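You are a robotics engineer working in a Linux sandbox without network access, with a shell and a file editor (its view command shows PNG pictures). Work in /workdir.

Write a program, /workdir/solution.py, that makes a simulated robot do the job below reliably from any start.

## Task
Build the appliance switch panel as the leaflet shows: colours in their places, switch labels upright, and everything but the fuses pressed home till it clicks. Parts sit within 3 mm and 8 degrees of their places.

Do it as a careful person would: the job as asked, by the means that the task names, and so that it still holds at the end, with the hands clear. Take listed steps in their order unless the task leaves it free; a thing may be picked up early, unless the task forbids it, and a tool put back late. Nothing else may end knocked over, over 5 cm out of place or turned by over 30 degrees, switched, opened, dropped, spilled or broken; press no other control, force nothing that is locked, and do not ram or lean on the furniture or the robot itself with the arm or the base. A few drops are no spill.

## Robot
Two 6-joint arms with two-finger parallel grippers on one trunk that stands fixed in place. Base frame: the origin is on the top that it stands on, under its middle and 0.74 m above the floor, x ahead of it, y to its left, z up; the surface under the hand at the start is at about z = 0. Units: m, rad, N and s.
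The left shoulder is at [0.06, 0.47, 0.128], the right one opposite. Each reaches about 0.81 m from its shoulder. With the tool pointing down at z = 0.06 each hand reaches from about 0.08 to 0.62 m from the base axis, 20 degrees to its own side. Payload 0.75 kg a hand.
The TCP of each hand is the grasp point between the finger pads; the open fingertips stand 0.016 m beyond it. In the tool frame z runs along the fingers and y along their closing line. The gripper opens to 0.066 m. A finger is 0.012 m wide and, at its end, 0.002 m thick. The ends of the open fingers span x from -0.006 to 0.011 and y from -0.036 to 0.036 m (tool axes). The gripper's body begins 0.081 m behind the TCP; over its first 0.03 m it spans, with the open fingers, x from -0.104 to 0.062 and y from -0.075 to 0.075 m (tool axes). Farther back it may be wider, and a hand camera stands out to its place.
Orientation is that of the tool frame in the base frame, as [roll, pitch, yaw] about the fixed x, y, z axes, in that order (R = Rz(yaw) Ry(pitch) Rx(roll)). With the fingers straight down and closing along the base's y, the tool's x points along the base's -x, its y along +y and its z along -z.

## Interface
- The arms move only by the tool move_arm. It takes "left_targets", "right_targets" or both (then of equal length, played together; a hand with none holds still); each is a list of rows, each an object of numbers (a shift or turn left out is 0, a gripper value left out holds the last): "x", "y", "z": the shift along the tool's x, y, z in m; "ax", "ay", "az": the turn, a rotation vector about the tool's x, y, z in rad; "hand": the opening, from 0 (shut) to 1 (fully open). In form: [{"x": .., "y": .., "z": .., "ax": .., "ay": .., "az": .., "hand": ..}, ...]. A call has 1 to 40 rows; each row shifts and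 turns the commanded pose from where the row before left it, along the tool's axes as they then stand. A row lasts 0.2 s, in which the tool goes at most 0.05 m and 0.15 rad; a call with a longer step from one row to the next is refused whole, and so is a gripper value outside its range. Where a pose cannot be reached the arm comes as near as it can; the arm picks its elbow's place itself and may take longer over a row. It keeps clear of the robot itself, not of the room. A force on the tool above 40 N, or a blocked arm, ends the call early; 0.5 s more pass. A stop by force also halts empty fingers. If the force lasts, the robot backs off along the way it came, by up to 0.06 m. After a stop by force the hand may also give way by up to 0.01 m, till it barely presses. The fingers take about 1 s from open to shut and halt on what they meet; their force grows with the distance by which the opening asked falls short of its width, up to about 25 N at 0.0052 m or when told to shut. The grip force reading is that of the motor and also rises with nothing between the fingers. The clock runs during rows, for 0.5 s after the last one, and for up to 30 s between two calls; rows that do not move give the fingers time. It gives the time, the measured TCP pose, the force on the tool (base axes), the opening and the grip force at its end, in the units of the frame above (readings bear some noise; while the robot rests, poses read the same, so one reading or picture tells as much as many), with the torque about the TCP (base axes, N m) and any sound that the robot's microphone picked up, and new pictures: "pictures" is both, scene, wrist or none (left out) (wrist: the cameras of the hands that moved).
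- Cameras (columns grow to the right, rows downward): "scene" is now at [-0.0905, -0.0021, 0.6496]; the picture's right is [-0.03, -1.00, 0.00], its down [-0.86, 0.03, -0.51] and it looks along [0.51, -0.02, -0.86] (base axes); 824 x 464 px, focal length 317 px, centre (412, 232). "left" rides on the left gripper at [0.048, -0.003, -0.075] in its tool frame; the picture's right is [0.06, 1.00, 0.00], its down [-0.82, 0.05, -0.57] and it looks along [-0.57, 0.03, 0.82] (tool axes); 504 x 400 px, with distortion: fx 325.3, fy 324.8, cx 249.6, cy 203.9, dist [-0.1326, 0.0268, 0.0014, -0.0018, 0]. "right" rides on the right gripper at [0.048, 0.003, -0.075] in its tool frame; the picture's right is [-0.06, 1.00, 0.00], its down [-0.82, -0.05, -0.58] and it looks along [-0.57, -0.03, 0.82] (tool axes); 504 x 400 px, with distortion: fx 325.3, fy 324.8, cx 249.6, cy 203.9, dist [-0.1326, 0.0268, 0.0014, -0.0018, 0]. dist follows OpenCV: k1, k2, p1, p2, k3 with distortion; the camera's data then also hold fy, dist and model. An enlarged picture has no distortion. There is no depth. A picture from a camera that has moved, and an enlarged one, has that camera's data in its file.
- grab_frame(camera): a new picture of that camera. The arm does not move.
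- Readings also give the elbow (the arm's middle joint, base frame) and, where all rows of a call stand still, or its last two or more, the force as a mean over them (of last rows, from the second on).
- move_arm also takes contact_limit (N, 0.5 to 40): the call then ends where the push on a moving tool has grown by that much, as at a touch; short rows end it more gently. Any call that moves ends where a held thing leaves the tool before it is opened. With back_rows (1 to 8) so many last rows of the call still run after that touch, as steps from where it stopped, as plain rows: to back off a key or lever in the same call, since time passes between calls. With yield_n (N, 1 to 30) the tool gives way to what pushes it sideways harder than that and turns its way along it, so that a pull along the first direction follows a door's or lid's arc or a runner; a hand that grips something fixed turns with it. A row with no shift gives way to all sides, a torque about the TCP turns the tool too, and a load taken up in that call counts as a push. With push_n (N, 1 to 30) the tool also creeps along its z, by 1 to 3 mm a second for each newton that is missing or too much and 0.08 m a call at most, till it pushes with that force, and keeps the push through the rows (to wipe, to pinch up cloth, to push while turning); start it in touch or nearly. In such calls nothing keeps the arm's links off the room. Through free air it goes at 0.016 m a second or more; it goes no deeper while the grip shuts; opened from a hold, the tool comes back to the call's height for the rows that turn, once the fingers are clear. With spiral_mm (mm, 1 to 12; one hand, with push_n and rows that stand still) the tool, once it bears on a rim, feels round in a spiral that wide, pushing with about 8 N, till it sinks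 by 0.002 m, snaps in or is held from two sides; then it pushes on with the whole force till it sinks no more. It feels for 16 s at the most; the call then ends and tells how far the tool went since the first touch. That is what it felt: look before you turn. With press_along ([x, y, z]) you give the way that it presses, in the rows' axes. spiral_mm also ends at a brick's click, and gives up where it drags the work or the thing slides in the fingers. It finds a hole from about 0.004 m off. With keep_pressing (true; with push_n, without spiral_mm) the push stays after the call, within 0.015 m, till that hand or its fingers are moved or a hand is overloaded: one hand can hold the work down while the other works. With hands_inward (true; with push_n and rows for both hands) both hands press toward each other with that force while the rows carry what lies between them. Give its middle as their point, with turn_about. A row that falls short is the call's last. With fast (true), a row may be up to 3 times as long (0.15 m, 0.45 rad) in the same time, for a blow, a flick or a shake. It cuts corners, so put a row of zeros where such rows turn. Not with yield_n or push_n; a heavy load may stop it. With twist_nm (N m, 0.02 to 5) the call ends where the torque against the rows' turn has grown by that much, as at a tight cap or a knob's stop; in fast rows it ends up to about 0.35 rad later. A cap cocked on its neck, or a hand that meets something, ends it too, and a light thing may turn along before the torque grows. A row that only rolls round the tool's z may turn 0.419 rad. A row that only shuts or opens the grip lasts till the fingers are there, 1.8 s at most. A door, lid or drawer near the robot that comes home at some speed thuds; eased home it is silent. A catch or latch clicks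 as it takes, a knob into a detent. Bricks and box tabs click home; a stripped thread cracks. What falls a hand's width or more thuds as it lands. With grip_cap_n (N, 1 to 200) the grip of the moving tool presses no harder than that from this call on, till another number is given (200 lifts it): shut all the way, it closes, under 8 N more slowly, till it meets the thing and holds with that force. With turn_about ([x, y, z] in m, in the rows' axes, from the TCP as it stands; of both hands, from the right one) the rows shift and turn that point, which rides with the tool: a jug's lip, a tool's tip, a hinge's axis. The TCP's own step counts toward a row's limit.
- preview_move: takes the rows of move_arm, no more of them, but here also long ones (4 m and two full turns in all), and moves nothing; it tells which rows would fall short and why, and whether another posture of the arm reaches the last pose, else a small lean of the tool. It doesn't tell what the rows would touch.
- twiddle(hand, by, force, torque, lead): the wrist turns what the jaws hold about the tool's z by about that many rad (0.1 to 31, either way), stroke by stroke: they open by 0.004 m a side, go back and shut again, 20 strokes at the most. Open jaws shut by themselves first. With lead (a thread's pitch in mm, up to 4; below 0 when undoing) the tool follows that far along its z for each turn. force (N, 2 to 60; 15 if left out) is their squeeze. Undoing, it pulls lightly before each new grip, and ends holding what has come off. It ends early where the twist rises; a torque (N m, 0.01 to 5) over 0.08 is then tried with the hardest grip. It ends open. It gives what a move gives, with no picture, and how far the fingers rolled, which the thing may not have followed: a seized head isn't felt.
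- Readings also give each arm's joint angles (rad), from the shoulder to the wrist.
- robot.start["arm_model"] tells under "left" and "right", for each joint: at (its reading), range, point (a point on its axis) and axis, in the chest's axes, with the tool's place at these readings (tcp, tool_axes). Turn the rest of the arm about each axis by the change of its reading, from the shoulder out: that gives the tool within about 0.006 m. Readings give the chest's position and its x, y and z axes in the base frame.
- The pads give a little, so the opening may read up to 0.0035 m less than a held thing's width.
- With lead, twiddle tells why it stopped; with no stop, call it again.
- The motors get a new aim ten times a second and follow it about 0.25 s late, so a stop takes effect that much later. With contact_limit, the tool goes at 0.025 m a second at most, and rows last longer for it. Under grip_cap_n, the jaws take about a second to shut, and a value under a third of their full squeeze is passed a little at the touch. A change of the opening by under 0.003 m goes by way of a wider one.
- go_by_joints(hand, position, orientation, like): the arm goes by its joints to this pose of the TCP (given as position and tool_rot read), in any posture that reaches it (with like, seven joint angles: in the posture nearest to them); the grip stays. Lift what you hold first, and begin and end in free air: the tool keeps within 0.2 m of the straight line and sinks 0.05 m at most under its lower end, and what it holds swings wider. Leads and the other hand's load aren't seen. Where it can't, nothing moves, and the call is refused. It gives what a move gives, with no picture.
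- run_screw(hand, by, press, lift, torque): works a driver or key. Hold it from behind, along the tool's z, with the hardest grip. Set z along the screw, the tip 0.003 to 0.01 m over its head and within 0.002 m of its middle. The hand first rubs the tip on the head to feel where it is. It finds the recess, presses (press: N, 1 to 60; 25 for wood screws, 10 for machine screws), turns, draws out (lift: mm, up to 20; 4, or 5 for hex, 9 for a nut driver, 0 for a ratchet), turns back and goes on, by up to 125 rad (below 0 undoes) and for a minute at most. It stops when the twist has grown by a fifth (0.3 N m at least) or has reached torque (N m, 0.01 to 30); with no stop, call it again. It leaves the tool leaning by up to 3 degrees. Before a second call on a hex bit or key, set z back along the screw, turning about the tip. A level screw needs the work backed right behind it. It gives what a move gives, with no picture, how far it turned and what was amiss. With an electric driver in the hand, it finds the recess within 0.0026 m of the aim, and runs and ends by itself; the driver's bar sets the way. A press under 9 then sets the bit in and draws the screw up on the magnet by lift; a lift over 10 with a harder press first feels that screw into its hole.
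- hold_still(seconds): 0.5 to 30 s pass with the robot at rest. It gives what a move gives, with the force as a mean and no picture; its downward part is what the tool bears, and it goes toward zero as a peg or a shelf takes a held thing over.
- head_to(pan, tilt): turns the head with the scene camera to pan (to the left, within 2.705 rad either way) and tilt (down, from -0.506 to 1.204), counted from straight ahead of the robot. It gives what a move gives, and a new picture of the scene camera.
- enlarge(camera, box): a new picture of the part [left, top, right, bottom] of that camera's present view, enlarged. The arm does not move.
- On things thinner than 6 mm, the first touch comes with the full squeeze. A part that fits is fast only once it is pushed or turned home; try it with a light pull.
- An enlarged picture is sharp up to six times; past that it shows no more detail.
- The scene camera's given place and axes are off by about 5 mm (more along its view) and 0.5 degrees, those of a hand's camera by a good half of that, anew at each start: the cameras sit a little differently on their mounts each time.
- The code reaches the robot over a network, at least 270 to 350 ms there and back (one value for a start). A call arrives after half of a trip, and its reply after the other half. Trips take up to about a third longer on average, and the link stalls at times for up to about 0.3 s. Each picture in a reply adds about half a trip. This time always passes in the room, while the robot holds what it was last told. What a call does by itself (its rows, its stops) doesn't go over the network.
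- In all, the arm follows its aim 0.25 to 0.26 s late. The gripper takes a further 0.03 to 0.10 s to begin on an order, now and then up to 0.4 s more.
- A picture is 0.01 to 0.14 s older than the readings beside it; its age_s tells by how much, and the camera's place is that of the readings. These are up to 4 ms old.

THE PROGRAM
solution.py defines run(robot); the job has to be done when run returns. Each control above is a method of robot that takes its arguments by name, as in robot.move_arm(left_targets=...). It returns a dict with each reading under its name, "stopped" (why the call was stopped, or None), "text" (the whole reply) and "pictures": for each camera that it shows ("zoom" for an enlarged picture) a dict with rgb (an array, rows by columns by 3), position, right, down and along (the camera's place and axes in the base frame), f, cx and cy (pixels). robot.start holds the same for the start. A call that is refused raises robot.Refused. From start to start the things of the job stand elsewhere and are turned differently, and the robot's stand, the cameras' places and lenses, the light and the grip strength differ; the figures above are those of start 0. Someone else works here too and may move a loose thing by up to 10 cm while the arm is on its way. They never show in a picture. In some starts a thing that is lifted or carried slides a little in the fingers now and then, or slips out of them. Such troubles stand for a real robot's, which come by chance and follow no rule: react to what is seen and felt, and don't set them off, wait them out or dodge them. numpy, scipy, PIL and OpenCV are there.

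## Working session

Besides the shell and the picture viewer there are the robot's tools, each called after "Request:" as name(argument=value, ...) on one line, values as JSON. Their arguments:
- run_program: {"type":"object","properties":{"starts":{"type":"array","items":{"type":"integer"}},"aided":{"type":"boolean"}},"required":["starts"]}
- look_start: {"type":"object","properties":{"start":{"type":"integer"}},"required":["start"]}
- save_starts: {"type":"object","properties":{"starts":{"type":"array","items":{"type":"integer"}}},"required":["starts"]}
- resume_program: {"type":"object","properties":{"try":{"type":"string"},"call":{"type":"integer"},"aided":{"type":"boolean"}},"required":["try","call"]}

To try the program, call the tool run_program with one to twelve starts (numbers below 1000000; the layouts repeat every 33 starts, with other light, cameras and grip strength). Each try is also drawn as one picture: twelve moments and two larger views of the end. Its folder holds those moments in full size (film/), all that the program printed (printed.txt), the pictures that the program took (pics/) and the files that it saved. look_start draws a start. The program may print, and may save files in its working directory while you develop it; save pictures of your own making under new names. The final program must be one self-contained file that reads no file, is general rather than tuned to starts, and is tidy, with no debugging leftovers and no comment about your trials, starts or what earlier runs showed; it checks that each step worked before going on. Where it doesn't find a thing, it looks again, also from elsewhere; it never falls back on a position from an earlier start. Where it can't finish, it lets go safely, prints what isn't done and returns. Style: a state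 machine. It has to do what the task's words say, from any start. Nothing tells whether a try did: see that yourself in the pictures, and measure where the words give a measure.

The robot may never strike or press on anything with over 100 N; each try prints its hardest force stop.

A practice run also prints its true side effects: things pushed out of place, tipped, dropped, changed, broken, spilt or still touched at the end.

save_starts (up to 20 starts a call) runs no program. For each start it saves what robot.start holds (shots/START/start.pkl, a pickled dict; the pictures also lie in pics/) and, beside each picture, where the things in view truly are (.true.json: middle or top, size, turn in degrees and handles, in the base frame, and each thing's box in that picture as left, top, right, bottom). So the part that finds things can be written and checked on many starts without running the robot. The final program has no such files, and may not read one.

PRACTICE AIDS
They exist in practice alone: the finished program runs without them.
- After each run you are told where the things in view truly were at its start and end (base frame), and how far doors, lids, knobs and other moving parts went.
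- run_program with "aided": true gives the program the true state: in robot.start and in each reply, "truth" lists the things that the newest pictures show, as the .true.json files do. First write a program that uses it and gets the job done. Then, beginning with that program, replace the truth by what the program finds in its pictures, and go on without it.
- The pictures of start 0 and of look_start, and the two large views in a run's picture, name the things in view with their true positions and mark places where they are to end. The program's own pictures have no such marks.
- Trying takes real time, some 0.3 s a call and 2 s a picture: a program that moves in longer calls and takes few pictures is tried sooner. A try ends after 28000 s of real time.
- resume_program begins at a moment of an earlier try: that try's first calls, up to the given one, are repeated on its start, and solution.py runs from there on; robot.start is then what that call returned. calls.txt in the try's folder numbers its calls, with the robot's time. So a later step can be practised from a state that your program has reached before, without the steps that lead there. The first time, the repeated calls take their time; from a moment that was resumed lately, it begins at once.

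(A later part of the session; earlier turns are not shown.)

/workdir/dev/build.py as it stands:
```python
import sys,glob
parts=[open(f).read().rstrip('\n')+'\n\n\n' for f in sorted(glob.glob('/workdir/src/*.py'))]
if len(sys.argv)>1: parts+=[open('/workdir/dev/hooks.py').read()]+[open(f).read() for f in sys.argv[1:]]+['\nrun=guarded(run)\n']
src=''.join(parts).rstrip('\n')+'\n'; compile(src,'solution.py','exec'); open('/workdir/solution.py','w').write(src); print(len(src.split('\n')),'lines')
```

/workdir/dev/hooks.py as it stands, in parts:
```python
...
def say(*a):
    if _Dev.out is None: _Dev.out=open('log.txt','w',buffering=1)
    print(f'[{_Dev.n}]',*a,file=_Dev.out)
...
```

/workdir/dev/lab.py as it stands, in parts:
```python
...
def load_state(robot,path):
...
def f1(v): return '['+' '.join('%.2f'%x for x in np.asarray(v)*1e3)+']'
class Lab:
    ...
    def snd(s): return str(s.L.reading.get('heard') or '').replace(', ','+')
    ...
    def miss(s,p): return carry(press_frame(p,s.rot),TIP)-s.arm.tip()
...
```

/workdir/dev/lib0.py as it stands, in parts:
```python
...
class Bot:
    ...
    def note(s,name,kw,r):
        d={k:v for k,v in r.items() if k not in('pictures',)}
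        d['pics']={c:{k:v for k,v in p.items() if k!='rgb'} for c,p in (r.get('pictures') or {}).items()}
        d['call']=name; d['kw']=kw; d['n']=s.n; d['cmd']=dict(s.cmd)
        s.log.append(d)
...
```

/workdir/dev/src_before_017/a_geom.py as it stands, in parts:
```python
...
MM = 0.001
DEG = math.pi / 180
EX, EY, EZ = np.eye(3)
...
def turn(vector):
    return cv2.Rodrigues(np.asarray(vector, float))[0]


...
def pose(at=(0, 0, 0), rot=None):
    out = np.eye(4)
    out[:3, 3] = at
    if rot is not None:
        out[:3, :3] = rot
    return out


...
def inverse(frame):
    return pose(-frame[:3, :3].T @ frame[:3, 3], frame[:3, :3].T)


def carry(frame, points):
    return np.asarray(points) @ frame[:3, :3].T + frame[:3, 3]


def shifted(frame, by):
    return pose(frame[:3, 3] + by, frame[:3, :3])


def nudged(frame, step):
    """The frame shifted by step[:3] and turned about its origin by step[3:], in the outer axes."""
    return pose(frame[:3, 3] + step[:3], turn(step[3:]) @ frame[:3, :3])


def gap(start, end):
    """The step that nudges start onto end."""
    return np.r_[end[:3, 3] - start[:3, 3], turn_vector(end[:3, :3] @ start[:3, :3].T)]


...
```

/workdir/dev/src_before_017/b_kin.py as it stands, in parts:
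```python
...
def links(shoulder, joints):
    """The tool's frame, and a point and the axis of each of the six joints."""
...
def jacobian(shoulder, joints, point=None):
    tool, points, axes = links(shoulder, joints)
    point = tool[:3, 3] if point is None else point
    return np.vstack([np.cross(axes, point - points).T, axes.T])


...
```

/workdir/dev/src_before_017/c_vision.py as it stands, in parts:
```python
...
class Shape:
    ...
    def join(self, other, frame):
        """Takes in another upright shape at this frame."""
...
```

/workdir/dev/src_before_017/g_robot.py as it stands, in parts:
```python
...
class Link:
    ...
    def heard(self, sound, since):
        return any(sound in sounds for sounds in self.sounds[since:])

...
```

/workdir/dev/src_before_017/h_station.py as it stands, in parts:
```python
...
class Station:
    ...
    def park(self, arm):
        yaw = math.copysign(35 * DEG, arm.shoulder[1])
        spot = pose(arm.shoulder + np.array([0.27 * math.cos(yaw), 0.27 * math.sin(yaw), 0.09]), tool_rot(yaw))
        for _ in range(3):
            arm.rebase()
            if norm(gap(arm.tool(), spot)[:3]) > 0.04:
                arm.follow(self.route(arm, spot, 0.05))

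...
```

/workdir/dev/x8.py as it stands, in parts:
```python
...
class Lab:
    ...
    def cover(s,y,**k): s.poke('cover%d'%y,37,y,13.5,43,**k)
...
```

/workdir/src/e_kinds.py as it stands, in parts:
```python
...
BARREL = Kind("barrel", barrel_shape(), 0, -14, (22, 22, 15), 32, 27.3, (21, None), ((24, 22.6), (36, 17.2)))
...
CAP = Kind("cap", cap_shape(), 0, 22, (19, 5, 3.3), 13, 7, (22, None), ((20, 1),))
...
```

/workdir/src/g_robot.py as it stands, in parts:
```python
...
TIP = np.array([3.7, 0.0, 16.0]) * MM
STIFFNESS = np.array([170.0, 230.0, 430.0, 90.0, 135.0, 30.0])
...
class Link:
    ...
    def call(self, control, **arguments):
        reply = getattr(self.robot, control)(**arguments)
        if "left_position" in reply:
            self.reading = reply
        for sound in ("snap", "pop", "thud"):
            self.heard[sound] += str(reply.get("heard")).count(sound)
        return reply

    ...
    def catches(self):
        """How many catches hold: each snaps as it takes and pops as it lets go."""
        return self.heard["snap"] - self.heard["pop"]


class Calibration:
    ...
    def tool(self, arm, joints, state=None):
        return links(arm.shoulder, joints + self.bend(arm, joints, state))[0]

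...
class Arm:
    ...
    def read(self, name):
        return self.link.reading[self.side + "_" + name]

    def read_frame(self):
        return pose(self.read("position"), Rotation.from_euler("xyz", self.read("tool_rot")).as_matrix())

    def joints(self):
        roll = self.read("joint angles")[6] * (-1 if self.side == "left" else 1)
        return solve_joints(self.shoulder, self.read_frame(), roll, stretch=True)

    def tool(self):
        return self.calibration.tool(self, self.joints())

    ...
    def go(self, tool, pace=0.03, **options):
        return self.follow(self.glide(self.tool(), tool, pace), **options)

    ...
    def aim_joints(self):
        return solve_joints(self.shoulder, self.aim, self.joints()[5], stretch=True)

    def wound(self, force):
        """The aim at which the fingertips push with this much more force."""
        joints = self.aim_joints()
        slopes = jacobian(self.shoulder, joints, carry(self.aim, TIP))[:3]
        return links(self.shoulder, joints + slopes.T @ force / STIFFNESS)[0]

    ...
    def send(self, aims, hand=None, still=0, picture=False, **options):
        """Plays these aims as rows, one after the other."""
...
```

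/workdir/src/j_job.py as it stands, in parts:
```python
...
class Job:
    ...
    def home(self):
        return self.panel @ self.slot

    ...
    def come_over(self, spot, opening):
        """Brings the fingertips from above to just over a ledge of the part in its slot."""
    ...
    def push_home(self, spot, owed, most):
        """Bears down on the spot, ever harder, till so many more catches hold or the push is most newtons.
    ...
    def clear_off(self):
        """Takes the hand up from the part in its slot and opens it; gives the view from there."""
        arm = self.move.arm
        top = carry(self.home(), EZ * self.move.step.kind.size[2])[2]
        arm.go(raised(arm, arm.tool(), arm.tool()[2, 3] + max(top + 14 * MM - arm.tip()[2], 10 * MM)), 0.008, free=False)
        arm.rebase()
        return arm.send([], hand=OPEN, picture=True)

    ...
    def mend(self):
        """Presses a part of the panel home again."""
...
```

```bash
cd /workdir
cat > dev/x16.py <<'E'
def overload(B,y):
    p=B.square(y); arm=B.arm; out=[]; rest=arm.aim
    for k in range(30):
        arm.send([arm.wound(-EZ*(2 if k<6 else .8))],still=2); out.append('%.0f'%arm.read('mean force')[2])
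        if B.snd(): break
    s=B.snd(); g=gap(arm.aim,rest); a=arm.aim; arm.send([nudged(a,g*k/30) for k in range(1,31)],still=2); s2=B.snd()
    arm.go(shifted(arm.tool(),EZ*8*MM),.003,free=False,still=2); say('## overload',y,' '.join(out),s,'|',s2,'|',B.snd())
def run(robot):
    J=load_state(robot,'/workdir/runs/019_start35/state.pkl'); B=Lab(J); c0=B.L.catches(); n=0
    owed=lambda:c0+n-B.L.catches()
    n=1; B.steady(B.square(45))
    if not owed(): overload(B,45)
    say('## owed',owed())
    B.hold(-15); B.load(B.across*1.5,10); B.back(); B.drop('shear loose'); n=2
    B.steady(B.square(-15),owed=owed(),most=13); say('## owed',owed())
    if not owed(): overload(B,45)
    B.hold(-15); B.load(EZ*1.5,14); B.back(); B.load(B.across*1.5,10); B.back(); B.drop('pull+shear')
    B.steady(B.square(-15),owed=owed(),most=13); say('## owed',owed())
    if owed(): B.cover(owed()); say('## owed after cover',owed())
    B.S.park(B.arm)
E
python3 dev/build.py dev/lab.py dev/x16.py
```

```text
2635 lines
```

Request:
resume_program(try="019_start35", call=381)

```text
start 35: the program ran to its end; ended at 1215 s after 128 calls; force stops 0; side effects: none; picture: runs/029_start35/film.png
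truly, at the start (base frame, m): brown fuse middle [0.557, -0.115, 0.019], turned -73.0 degrees; black fuse middle [0.309, -0.467, 0.019], turned 170.0 degrees; brown fuse middle [0.512, 0.056, 0.019], turned -157.0 degrees; red fuse middle [0.33, -0.136, 0.019], turned -95.0 degrees; fuse yoke middle [0.364, 0.296, 0.018], turned -90.0 degrees; fuse cover middle [0.382, -0.233, 0.007], turned -87.0 degrees; switch yoke middle [0.285, 0.285, 0.018], turned -90.0 degrees; switch cover middle [0.189, -0.165, 0.007], turned 52.0 degrees; orange oven switch middle [0.5, -0.004, 0.02], turned -31.0 degrees; orange fuse barrel middle [0.485, 0.098, 0.021], turned -1.0 degrees; fuse cap middle [0.321, -0.265, 0.01], turned 122.0 degrees; blue fridge switch middle [0.493, 0.16, 0.02], turned -96.0 degrees; blue fuse barrel middle [0.275, 0.475, 0.021], turned 151.0 degrees; fuse cap middle [0.3, -0.1, 0.01], turned 83.0 degrees; green washer switch middle [0.333, 0.531, 0.02], turned -64.0 degrees; green fuse barrel middle [0.164, 0.258, 0.021], turned 125.0 degrees
truly, at the end (base frame, m): fuse cover middle [0.377, 0.05, 0.059], turned 90.0 degrees; switch yoke middle [0.285, 0.285, 0.018], turned -90.0 degrees; switch cover middle [0.189, -0.165, 0.007], turned 52.0 degrees; orange oven switch middle [0.5, -0.004, 0.02], turned -31.0 degrees; fuse cap middle [0.377, 0.005, 0.086], turned 138.0 degrees; blue fridge switch middle [0.493, 0.16, 0.02], turned -96.0 degrees; blue fuse barrel middle [0.377, 0.065, 0.059], turned 107.0 degrees; fuse cap middle [0.377, 0.095, 0.084], turned 52.0 degrees; green washer switch middle [0.333, 0.531, 0.02], turned -64.0 degrees; green fuse barrel middle [0.377, 0.035, 0.059], turned 128.0 degrees; fuse cap middle [0.377, 0.035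, 0.084], turned 165.0 degrees; yellow hood switch middle [0.157, 0.099, 0.02], turned -104.0 degrees; fuse cap middle [0.377, 0.065, 0.086], turned -14.0 degrees
```

```bash
cd /workdir; grep -h "##" runs/029*/log.txt | cut -c1-700
```

```text
[16] ## press  45 l tilt 0 elb 1.20 bias 0.0 push 4.0 jump [-0.35 -0.10 -0.80] S1P0 then S0P0
[41] ## overload 45 -1 1 1 -0 2 1 3 6 6 6 7 11 9 10 12 14 15 16 18 pop | pop+snap | 
[41] ## owed 1
[53] ## hold shear loose S0P1 off [-0.08 0.16 -0.82] yaw -60 grip 20.8:0.1,0.1,0.3/-0,1,-0 1:0.2,-0.0,0.2/0,-2,0 2:0.1,0.0,0.4/-2,-1,1 3:0.2,-0.0,0.6/-2,-3,0 4:0.9,-0.1,0.4/-4,-2,0 *pop back:0.5,0.1,0.7/-0,2,-0 open:0.3,-0.2,0.8/-1,2,-1 up:0.4,-0.3,35.1/-0,0,-3
[77] ## press  -15 l tilt 2 elb 0.90 bias 0.0 push 13.6 jump [0.08 -0.06 -0.00] S2P0 then S0P1
[77] ## owed 2
[94] ## hold pull+shear S1P2 off [-0.12 0.08 0.70] yaw -60 grip 21.1:-0.0,-0.2,-0.6/0,-5,3 1:0.1,0.0,-0.0/1,-2,-1 2:0.1,0.0,0.0/-0,-3,1 3:0.1,0.3,0.4/1,2,-4 4:0.1,-0.9,1.8/1,-2,-2 *pop+pop back:0.0,-0.6,1.7/0,-4,2 1:0.6,0.5,1.4/-1,2,0 2:1.3,0.2,1.5/-2,-4,2 3:1.4,0.1,1.5/-3,-1,0 4:1.1,0.4,1.6/-5,-0,1 *snap back:0.8,0.4,3.4/0,0,1 open:0.6,0.3,3.5/0,-1,0 up:-0.1,0.5,34.0/0,-0,-3
[114] ## press  -15 l tilt 2 elb 0.90 bias 0.0 push 10.1 jump [-0.53 0.14 -0.10] S2P1 then S0P0
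[114] ## owed 2
[127] ## owed after cover 2
```

```bash
cd /workdir && grep -h "steady" runs/029*/log.txt | sed 's/<[^/]*\//\//g' | cut -c1-900; grep -h "steady" runs/026*/log.txt | sed 's/<[^/]*\//\//g' | cut -c1-420;  grep -h "## press" runs/026*/log.txt
```

```text
[16]    steady 0.2,-0.4,3.2/1,-0,-1 -1.8,-1.1,-1.5/1,-0,6 *snap U-1.9,-1.0,-1.4/1,-0,5 L-2.2,-0.5,7.5/-0,-0,-2
[77]    steady -1.0,-0.2,2.4/-1,-0,-0 -1.2,-0.9,0.1/1,0,7 *snap -1.5,-0.8,0.1/-6,-0,3 -1.4,-0.9,0.1/-3,0,5 -1.3,-1.0,-0.0/0,0,9 -1.2,-0.9,-0.1/-3,0,9 -1.4,-0.8,-0.9/0,0,11 *snap -1.3,-0.7,-1.0/2,-0,16 -1.4,-0.8,-0.9/-7,1,9 -1.4,-0.8,-0.9/-5,0,10 -1.3,-0.9,-1.0/-3,1,12 -1.2,-0.8,-1.0/2,0,18 -1.1,-0.9,-1.0/2,0,18 -1.3,-0.9,-1.0/-6,1,14 -1.2,-0.9,-1.0/-5,0,14 U-0.3,-1.0,-1.0/-8,0,2 *pop L2.5,-1.4,12.8/-6,0,-2
[114]    steady -0.6,-0.7,2.9/-1,0,-1 -1.6,-1.4,-0.3/-6,0,1 *snap -1.1,-1.3,-1.2/3,0,9 *snap -1.1,-1.3,-1.2/-2,0,7 -1.2,-1.4,-1.2/-0,0,8 -1.2,-1.4,-1.2/2,1,13 -1.2,-1.4,-1.3/1,1,10 -1.2,-1.4,-1.3/4,0,15 -1.3,-1.5,-1.3/5,0,16 -1.8,-1.3,-1.4/3,1,13 *pop U-1.3,-1.5,-1.4/-6,0,1 L-0.6,-1.7,9.3/-8,0,-2
```

```bash
cd /workdir && grep -h "hover" runs/019*/log.txt | cut -c1-200 | head -24
```

```text
[383]    hover drift[0.61 -0.86 2.29] miss[-0.20 0.21 -2.19]
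[390]    hover drift[-0.60 0.92 2.10] miss[0.98 -0.23 -1.64]
[397]    hover drift[-0.04 -1.18 1.90] miss[0.10 -0.08 -1.92]
[404]    hover drift[-0.46 0.26 1.71] miss[0.94 1.08 -0.73]
[724]    hover drift[0.40 -0.35 1.41] miss[-0.60 -0.28 -3.13]
[732]    hover drift[-0.37 -0.49 0.30] miss[-1.29 0.68 -1.39]
[743]    hover drift[0.97 1.09 3.41] miss[-0.04 0.14 -1.90]
[749]    hover drift[0.26 0.15 0.50] miss[-0.37 0.53 -0.60]
[385]    hover drift[1.05 -0.16 1.80] miss[-0.05 0.01 -4.27]
[396]    hover drift[0.23 -0.86 2.50] miss[0.04 0.04 -1.82]
[405]    hover drift[-0.17 -0.14 1.00] miss[-0.17 -0.22 -0.90]
[414]    hover drift[0.25 -0.66 2.51] miss[0.47 -0.13 -4.19]
[396]    hover drift[-0.29 0.35 0.62] miss[1.17 -2.43 -1.18] | drift[0.20 -0.46 0.47] miss[0.70 -0.25 -1.88]
[407]    hover drift[-0.80 0.15 0.02] miss[0.28 1.22 -0.45]
[424]    hover drift[0.46 0.75 1.61] miss[0.88 -0.26 -2.46]
[431]    hover drift[2.20 1.01 2.93] miss[-0.96 0.70 -2.65]
[351]    hover drift[0.69 0.02 -0.51] miss[-0.53 1.44 -2.14]
[363]    hover drift[0.83 -0.59 0.50] miss[-2.10 0.32 -5.22] | drift[-0.54 -0.05 -0.81] miss[-0.40 -0.18 -4.33]
[373]    hover drift[-1.03 -0.09 0.61] miss[2.35 0.40 -1.98] | drift[0.91 -0.12 0.58] miss[-0.16 -0.08 -2.44]
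[382]    hover drift[-0.05 0.44 0.40] miss[0.46 0.08 -2.13]
[362]    hover drift[-0.28 -0.17 0.20] miss[0.12 -0.50 -2.83]
[373]    hover drift[0.62 0.28 1.00] miss[-1.03 -1.05 -4.59]
[384]    hover drift[-0.78 0.63 -0.20] miss[1.80 -0.19 -2.06] | drift[0.71 0.73 0.50] miss[0.63 -0.73 -2.67]
[399]    hover drift[0.01 0.51 1.20] miss[0.07 0.16 -1.31]
```

```bash
cd /workdir && cat >> dev/lab.py <<'E'
def _bal(s,p,most=14,owed=1,wait=18,gain=1.,tag='',lim=2.):
    arm=s.arm; h=Counter(s.L.heard); goal=s.L.catches()+owed; out=[s.st(p)]
    s.L.call('hold_still',seconds=wait); out.append('W'+s.st(p)); sag=arm.aim_joints()-arm.joints()
    def aim(q,F): return links(arm.shoulder,q+sag+jacobian(arm.shoulder,q,carry(arm.read_frame(),TIP))[:3].T@F/STIFFNESS)[0]
    q0=None; push=0; side=np.zeros(3); free=2.; z0=None
    for k in range(45):
        m=-s.miss(p); F=arm.read('mean force')[2]
        if s.L.catches()>=goal or s.L.heard['pop']>h['pop'] or push>=most or m[2]<-3.5*MM: break
        if q0 is None and (F>4.5 or F>2.5 and m[2]<.6*MM): q0,spot,push=arm.joints(),m,3.
        if q0 is None:
            arm.send([arm.wound(-EZ*(2. if m[2]>2*MM else 1.))],still=2); out.append('f%.1f/%.0f%s'%(-s.miss(p)[2]*1e3,arm.read('mean force')[2],s.snd()))
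        else:
            e=(spot-m)*(1,1,0); side=np.clip(side+np.clip(e/MM*gain,-1,1),-lim,lim); push+=1. if push<8 else .7; z0=m
            arm.send([aim(q0,side-push*EZ)],still=2); out.append('%.1f:'%push+s.st(p))
    m=-s.miss(p); d1=s.L.heard-h; q=arm.joints()
    arm.send([aim(q,-f*EZ) for f in np.arange(max(push,4),-3.1,-.5)],still=2); out.append('U'+s.st(p))
    arm.go(shifted(arm.tool(),EZ*8*MM),.003,free=False,still=2); out.append('L'+s.st(p)); d=s.L.heard-h
    say('   bal',' '.join(out))
    say('## bal',tag,s.y,arm.side[0],'tilt',s.tilt,'push %.1f'%push,'side',(s.axes()@side).round(1),'jump',f1(np.r_[s.axes()@(m-z0),(m-z0)[2]]) if z0 is not None else '','S%dP%d'%(d1['snap'],d1['pop']),'then S%dP%d'%(d['snap']-d1['snap'],d['pop']-d1['pop']))
    return d['snap']-d['pop']
Lab.bal=_bal
def _twist(s,angles):
    arm=s.arm; c=carry(s.a0,inverse(s.t0)[:3,:3]@(s.J.home()[:3,3]-s.t0[:3,3]))
    for a in angles:
        arm.send([pose(c,turn(EZ*a*DEG))@pose(-c)@s.a0],still=2)
        if s.note('%g>%.1f M%.2f'%(a,gap(s.t0,arm.tool())[5]/DEG,arm.read('moment')[2])): break
Lab.twist=_twist
E
cat > dev/x17.py <<'E'
def run(robot):
    J=load_state(robot,'/workdir/runs/019_start35/state.pkl'); B=Lab(J)
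    for y in (45,15,-45): B.bal(B.square(y))
    step=next(t for t in J.built if t.kind is CAP and t.y==-15); B.take(step,1.3); B.toss(-.075,0)
    B.hold(-15,-2.5,BARREL); B.twist((.5,1,1.5,2,3,4,6,8,12)); B.drop('twist barrel')
    J.mend.__func__ and None
    h=B.L.catches(); J.come_over(carry(J.home(),EZ*36*MM),17.2*MM); J.push_home(carry(J.home(),EZ*36*MM),1,10); J.clear_off(); say('## barrel press',B.L.catches()-h)
    B.hold(15); B.twist((.5,1,1.5,2,3,4,6,8,12)); B.drop('twist cap')
    B.bal(B.square(15))
    B.S.park(B.arm)
E
python3 dev/build.py dev/lab.py dev/x17.py
```

```text
2652 lines
```

Request:
resume_program(try="019_start35", call=381)

```text
start 35: the program ran to its end; ended at 1289 s after 127 calls; force stops 0; side effects: none; picture: runs/030_start35/film.png
truly, at the start (base frame, m): brown fuse middle [0.557, -0.115, 0.019], turned -73.0 degrees; black fuse middle [0.309, -0.467, 0.019], turned 170.0 degrees; brown fuse middle [0.512, 0.056, 0.019], turned -157.0 degrees; red fuse middle [0.33, -0.136, 0.019], turned -95.0 degrees; fuse yoke middle [0.364, 0.296, 0.018], turned -90.0 degrees; fuse cover middle [0.382, -0.233, 0.007], turned -87.0 degrees; switch yoke middle [0.285, 0.285, 0.018], turned -90.0 degrees; switch cover middle [0.189, -0.165, 0.007], turned 52.0 degrees; orange oven switch middle [0.5, -0.004, 0.02], turned -31.0 degrees; orange fuse barrel middle [0.485, 0.098, 0.021], turned -1.0 degrees; fuse cap middle [0.321, -0.265, 0.01], turned 122.0 degrees; blue fridge switch middle [0.493, 0.16, 0.02], turned -96.0 degrees; blue fuse barrel middle [0.275, 0.475, 0.021], turned 151.0 degrees; fuse cap middle [0.3, -0.1, 0.01], turned 83.0 degrees; green washer switch middle [0.333, 0.531, 0.02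], turned -64.0 degrees; green fuse barrel middle [0.164, 0.258, 0.021], turned 125.0 degrees
truly, at the end (base frame, m): brown fuse middle [0.377, 0.035, 0.072], turned -42.0 degrees; fuse cover middle [0.377, 0.05, 0.059], turned 90.0 degrees; switch yoke middle [0.285, 0.285, 0.018], turned -90.0 degrees; switch cover middle [0.189, -0.165, 0.007], turned 52.0 degrees; orange oven switch middle [0.5, -0.004, 0.02], turned -31.0 degrees; orange fuse barrel middle [0.377, 0.095, 0.059], turned -47.0 degrees; fuse cap middle [0.377, 0.005, 0.084], turned 138.0 degrees; blue fridge switch middle [0.493, 0.16, 0.02], turned -96.0 degrees; blue fuse barrel middle [0.377, 0.065, 0.059], turned 108.0 degrees; fuse cap middle [0.377, 0.095, 0.084], turned 51.0 degrees; green washer switch middle [0.333, 0.531, 0.02], turned -64.0 degrees; green fuse barrel middle [0.377, 0.035, 0.059], turned 127.0 degrees; fuse cap middle [0.308, 0.037, 0.025], turned 165.0 degrees; yellow hood switch middle [0.157, 0.099, 0.02], turned -104.0 degrees; yellow fuse barrel middle [0.377, 0.005, 0.059], turned 78.0 degrees; fuse cap middle [0.377, 0.065, 0.086], turned -6.0 degrees
```

```bash
cd /workdir; grep -h "##\| bal \|Trace\|Error" runs/030*/log.txt | sed 's/<[^/]*\//\//g' | cut -c1-700
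```

```text
[18]    bal -0.8,-0.2,1.4/-4,0,-2 W0.5,0.0,3.4/-2,0,-1 f2.2/1 f-0.0/2 f-0.2/-2 f-0.2/1 f-0.4/2 f-0.4/2 f-0.5/4 4.0:-1.1,-0.2,-0.5/0,0,4 5.0:-1.1,-0.2,-0.6/1,0,5 6.0:-1.0,-0.2,-0.7/2,0,7 7.0:-1.3,-0.2,-1.6/3,0,11 *snap U-0.7,-0.7,-1.3/3,-0,1 L-0.2,-0.6,6.6/1,0,-2
[18] ## bal  45 l tilt 0 push 7.0 side [-0.   0.1] jump [-0.29 0.01 -0.90] S1P0 then S0P0
[42]    bal -1.5,-0.1,3.4/-4,-0,-2 W-0.6,-0.3,6.5/-1,-0,-1 f6.5/1 f4.7/-1 f4.5/2 f4.2/1 f1.9/2 f0.6/1 f0.2/1 f0.1/3 4.0:-1.5,-0.8,0.1/-2,-0,2 5.0:-1.4,-0.8,0.1/-1,-0,2 6.0:-1.4,-0.8,0.1/-3,-0,2 7.0:-1.4,-1.0,-0.0/2,0,5 8.0:-1.1,-0.9,-0.2/4,-0,10 8.7:-1.7,-0.9,-0.0/-4,0,4 9.4:-1.7,-0.8,-0.1/1,-0,6 10.1:-1.7,-0.8,-0.2/3,-1,10 10.8:-1.6,-1.1,-1.1/4,-1,9 *snap U0.2,-0.9,1.1/4,0,0 L1.0,-1.1,11.9/-1,0,-3
[42] ## bal  15 l tilt 0 push 10.8 side [-1.6  0.7] jump [0.00 -0.31 -0.90] S1P0 then S0P0
[62]    bal 0.6,-1.7,1.7/3,0,0 W1.0,-1.6,4.4/1,-0,-1 f3.8/-0 f3.8/-1 f1.1/1 f1.6/-1 f1.6/0 f1.4/1 f0.1/4 4.0:-1.0,-1.9,-0.1/4,-0,6 5.0:-2.3,-1.9,0.0/-1,0,5 6.0:-2.2,-2.0,0.2/-1,-0,3 7.0:-2.2,-2.0,0.2/0,0,3 8.0:-1.8,-2.0,0.1/-0,-0,4 8.7:-1.1,-2.1,-0.9/5,-0,10 *snap U0.0,-2.3,2.3/4,-0,0 L0.2,-2.1,8.6/-0,0,-2
[62] ## bal  -45 l tilt 10 push 8.7 side [2.8 0.5] jump [0.63 -0.04 -1.00] S1P0 then S0P0
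[68] ## took black cap for place 3 21.3
[80] ## hold twist barrel S1P1 off [0.85 0.11 0.88] yaw -75 grip 19.6:-1.1,-0.1,0.3/-2,3,0 *pop 0.5>0.4 M-0.01:0.1,-0.0,0.1/-1,-1,0 *snap open:0.1,-0.1,0.2/0,-1,-1 up:0.5,-0.5,32.0/1,-0,-3
[98] ## barrel press 0
[113] ## hold twist cap S0P2 off [0.77 -0.51 0.04] yaw -60 grip 20.9:-0.0,-0.4,1.5/-1,5,-0 *pop 0.5>0.3 M-0.04:0.1,-0.1,0.0/-0,-2,1 1>0.7 M0.00:0.1,-0.1,0.1/-2,3,-1 1.5>1.0 M-0.01:0.1,-0.1,-0.0/-1,-1,1 2>1.9 M0.01:0.2,-0.1,-0.0/-1,2,0 3>3.1 M-0.06:0.3,-0.1,0.2/-0,-1,1 4>3.8 M-0.05:0.3,-0.1,0.2/-1,5,-0 6>5.6 M0.01:0.4,-0.0,-0.2/-1,-0,4 8>7.9 M-0.01:0.7,-0.3,0.3/-0,1,-0 *pop open:0.7,-0.4,0.4/0,1,1 up:0.2,-0.3,32.1/0,0,-2
[126]    bal 0.2,-0.2,3.4/-2,0,-1 W0.9,-0.2,5.6/-0,-0,-0 f4.3/2 f4.2/-0 f4.0/1 f2.2/1 f1.8/2 f0.1/3snap U-1.5,0.5,1.2/0,0,-1 L-0.9,0.2,9.4/1,0,-3
[126] ## bal  15 l tilt 0 push 0.0 side [0. 0.] jump  S1P0 then S0P0
```

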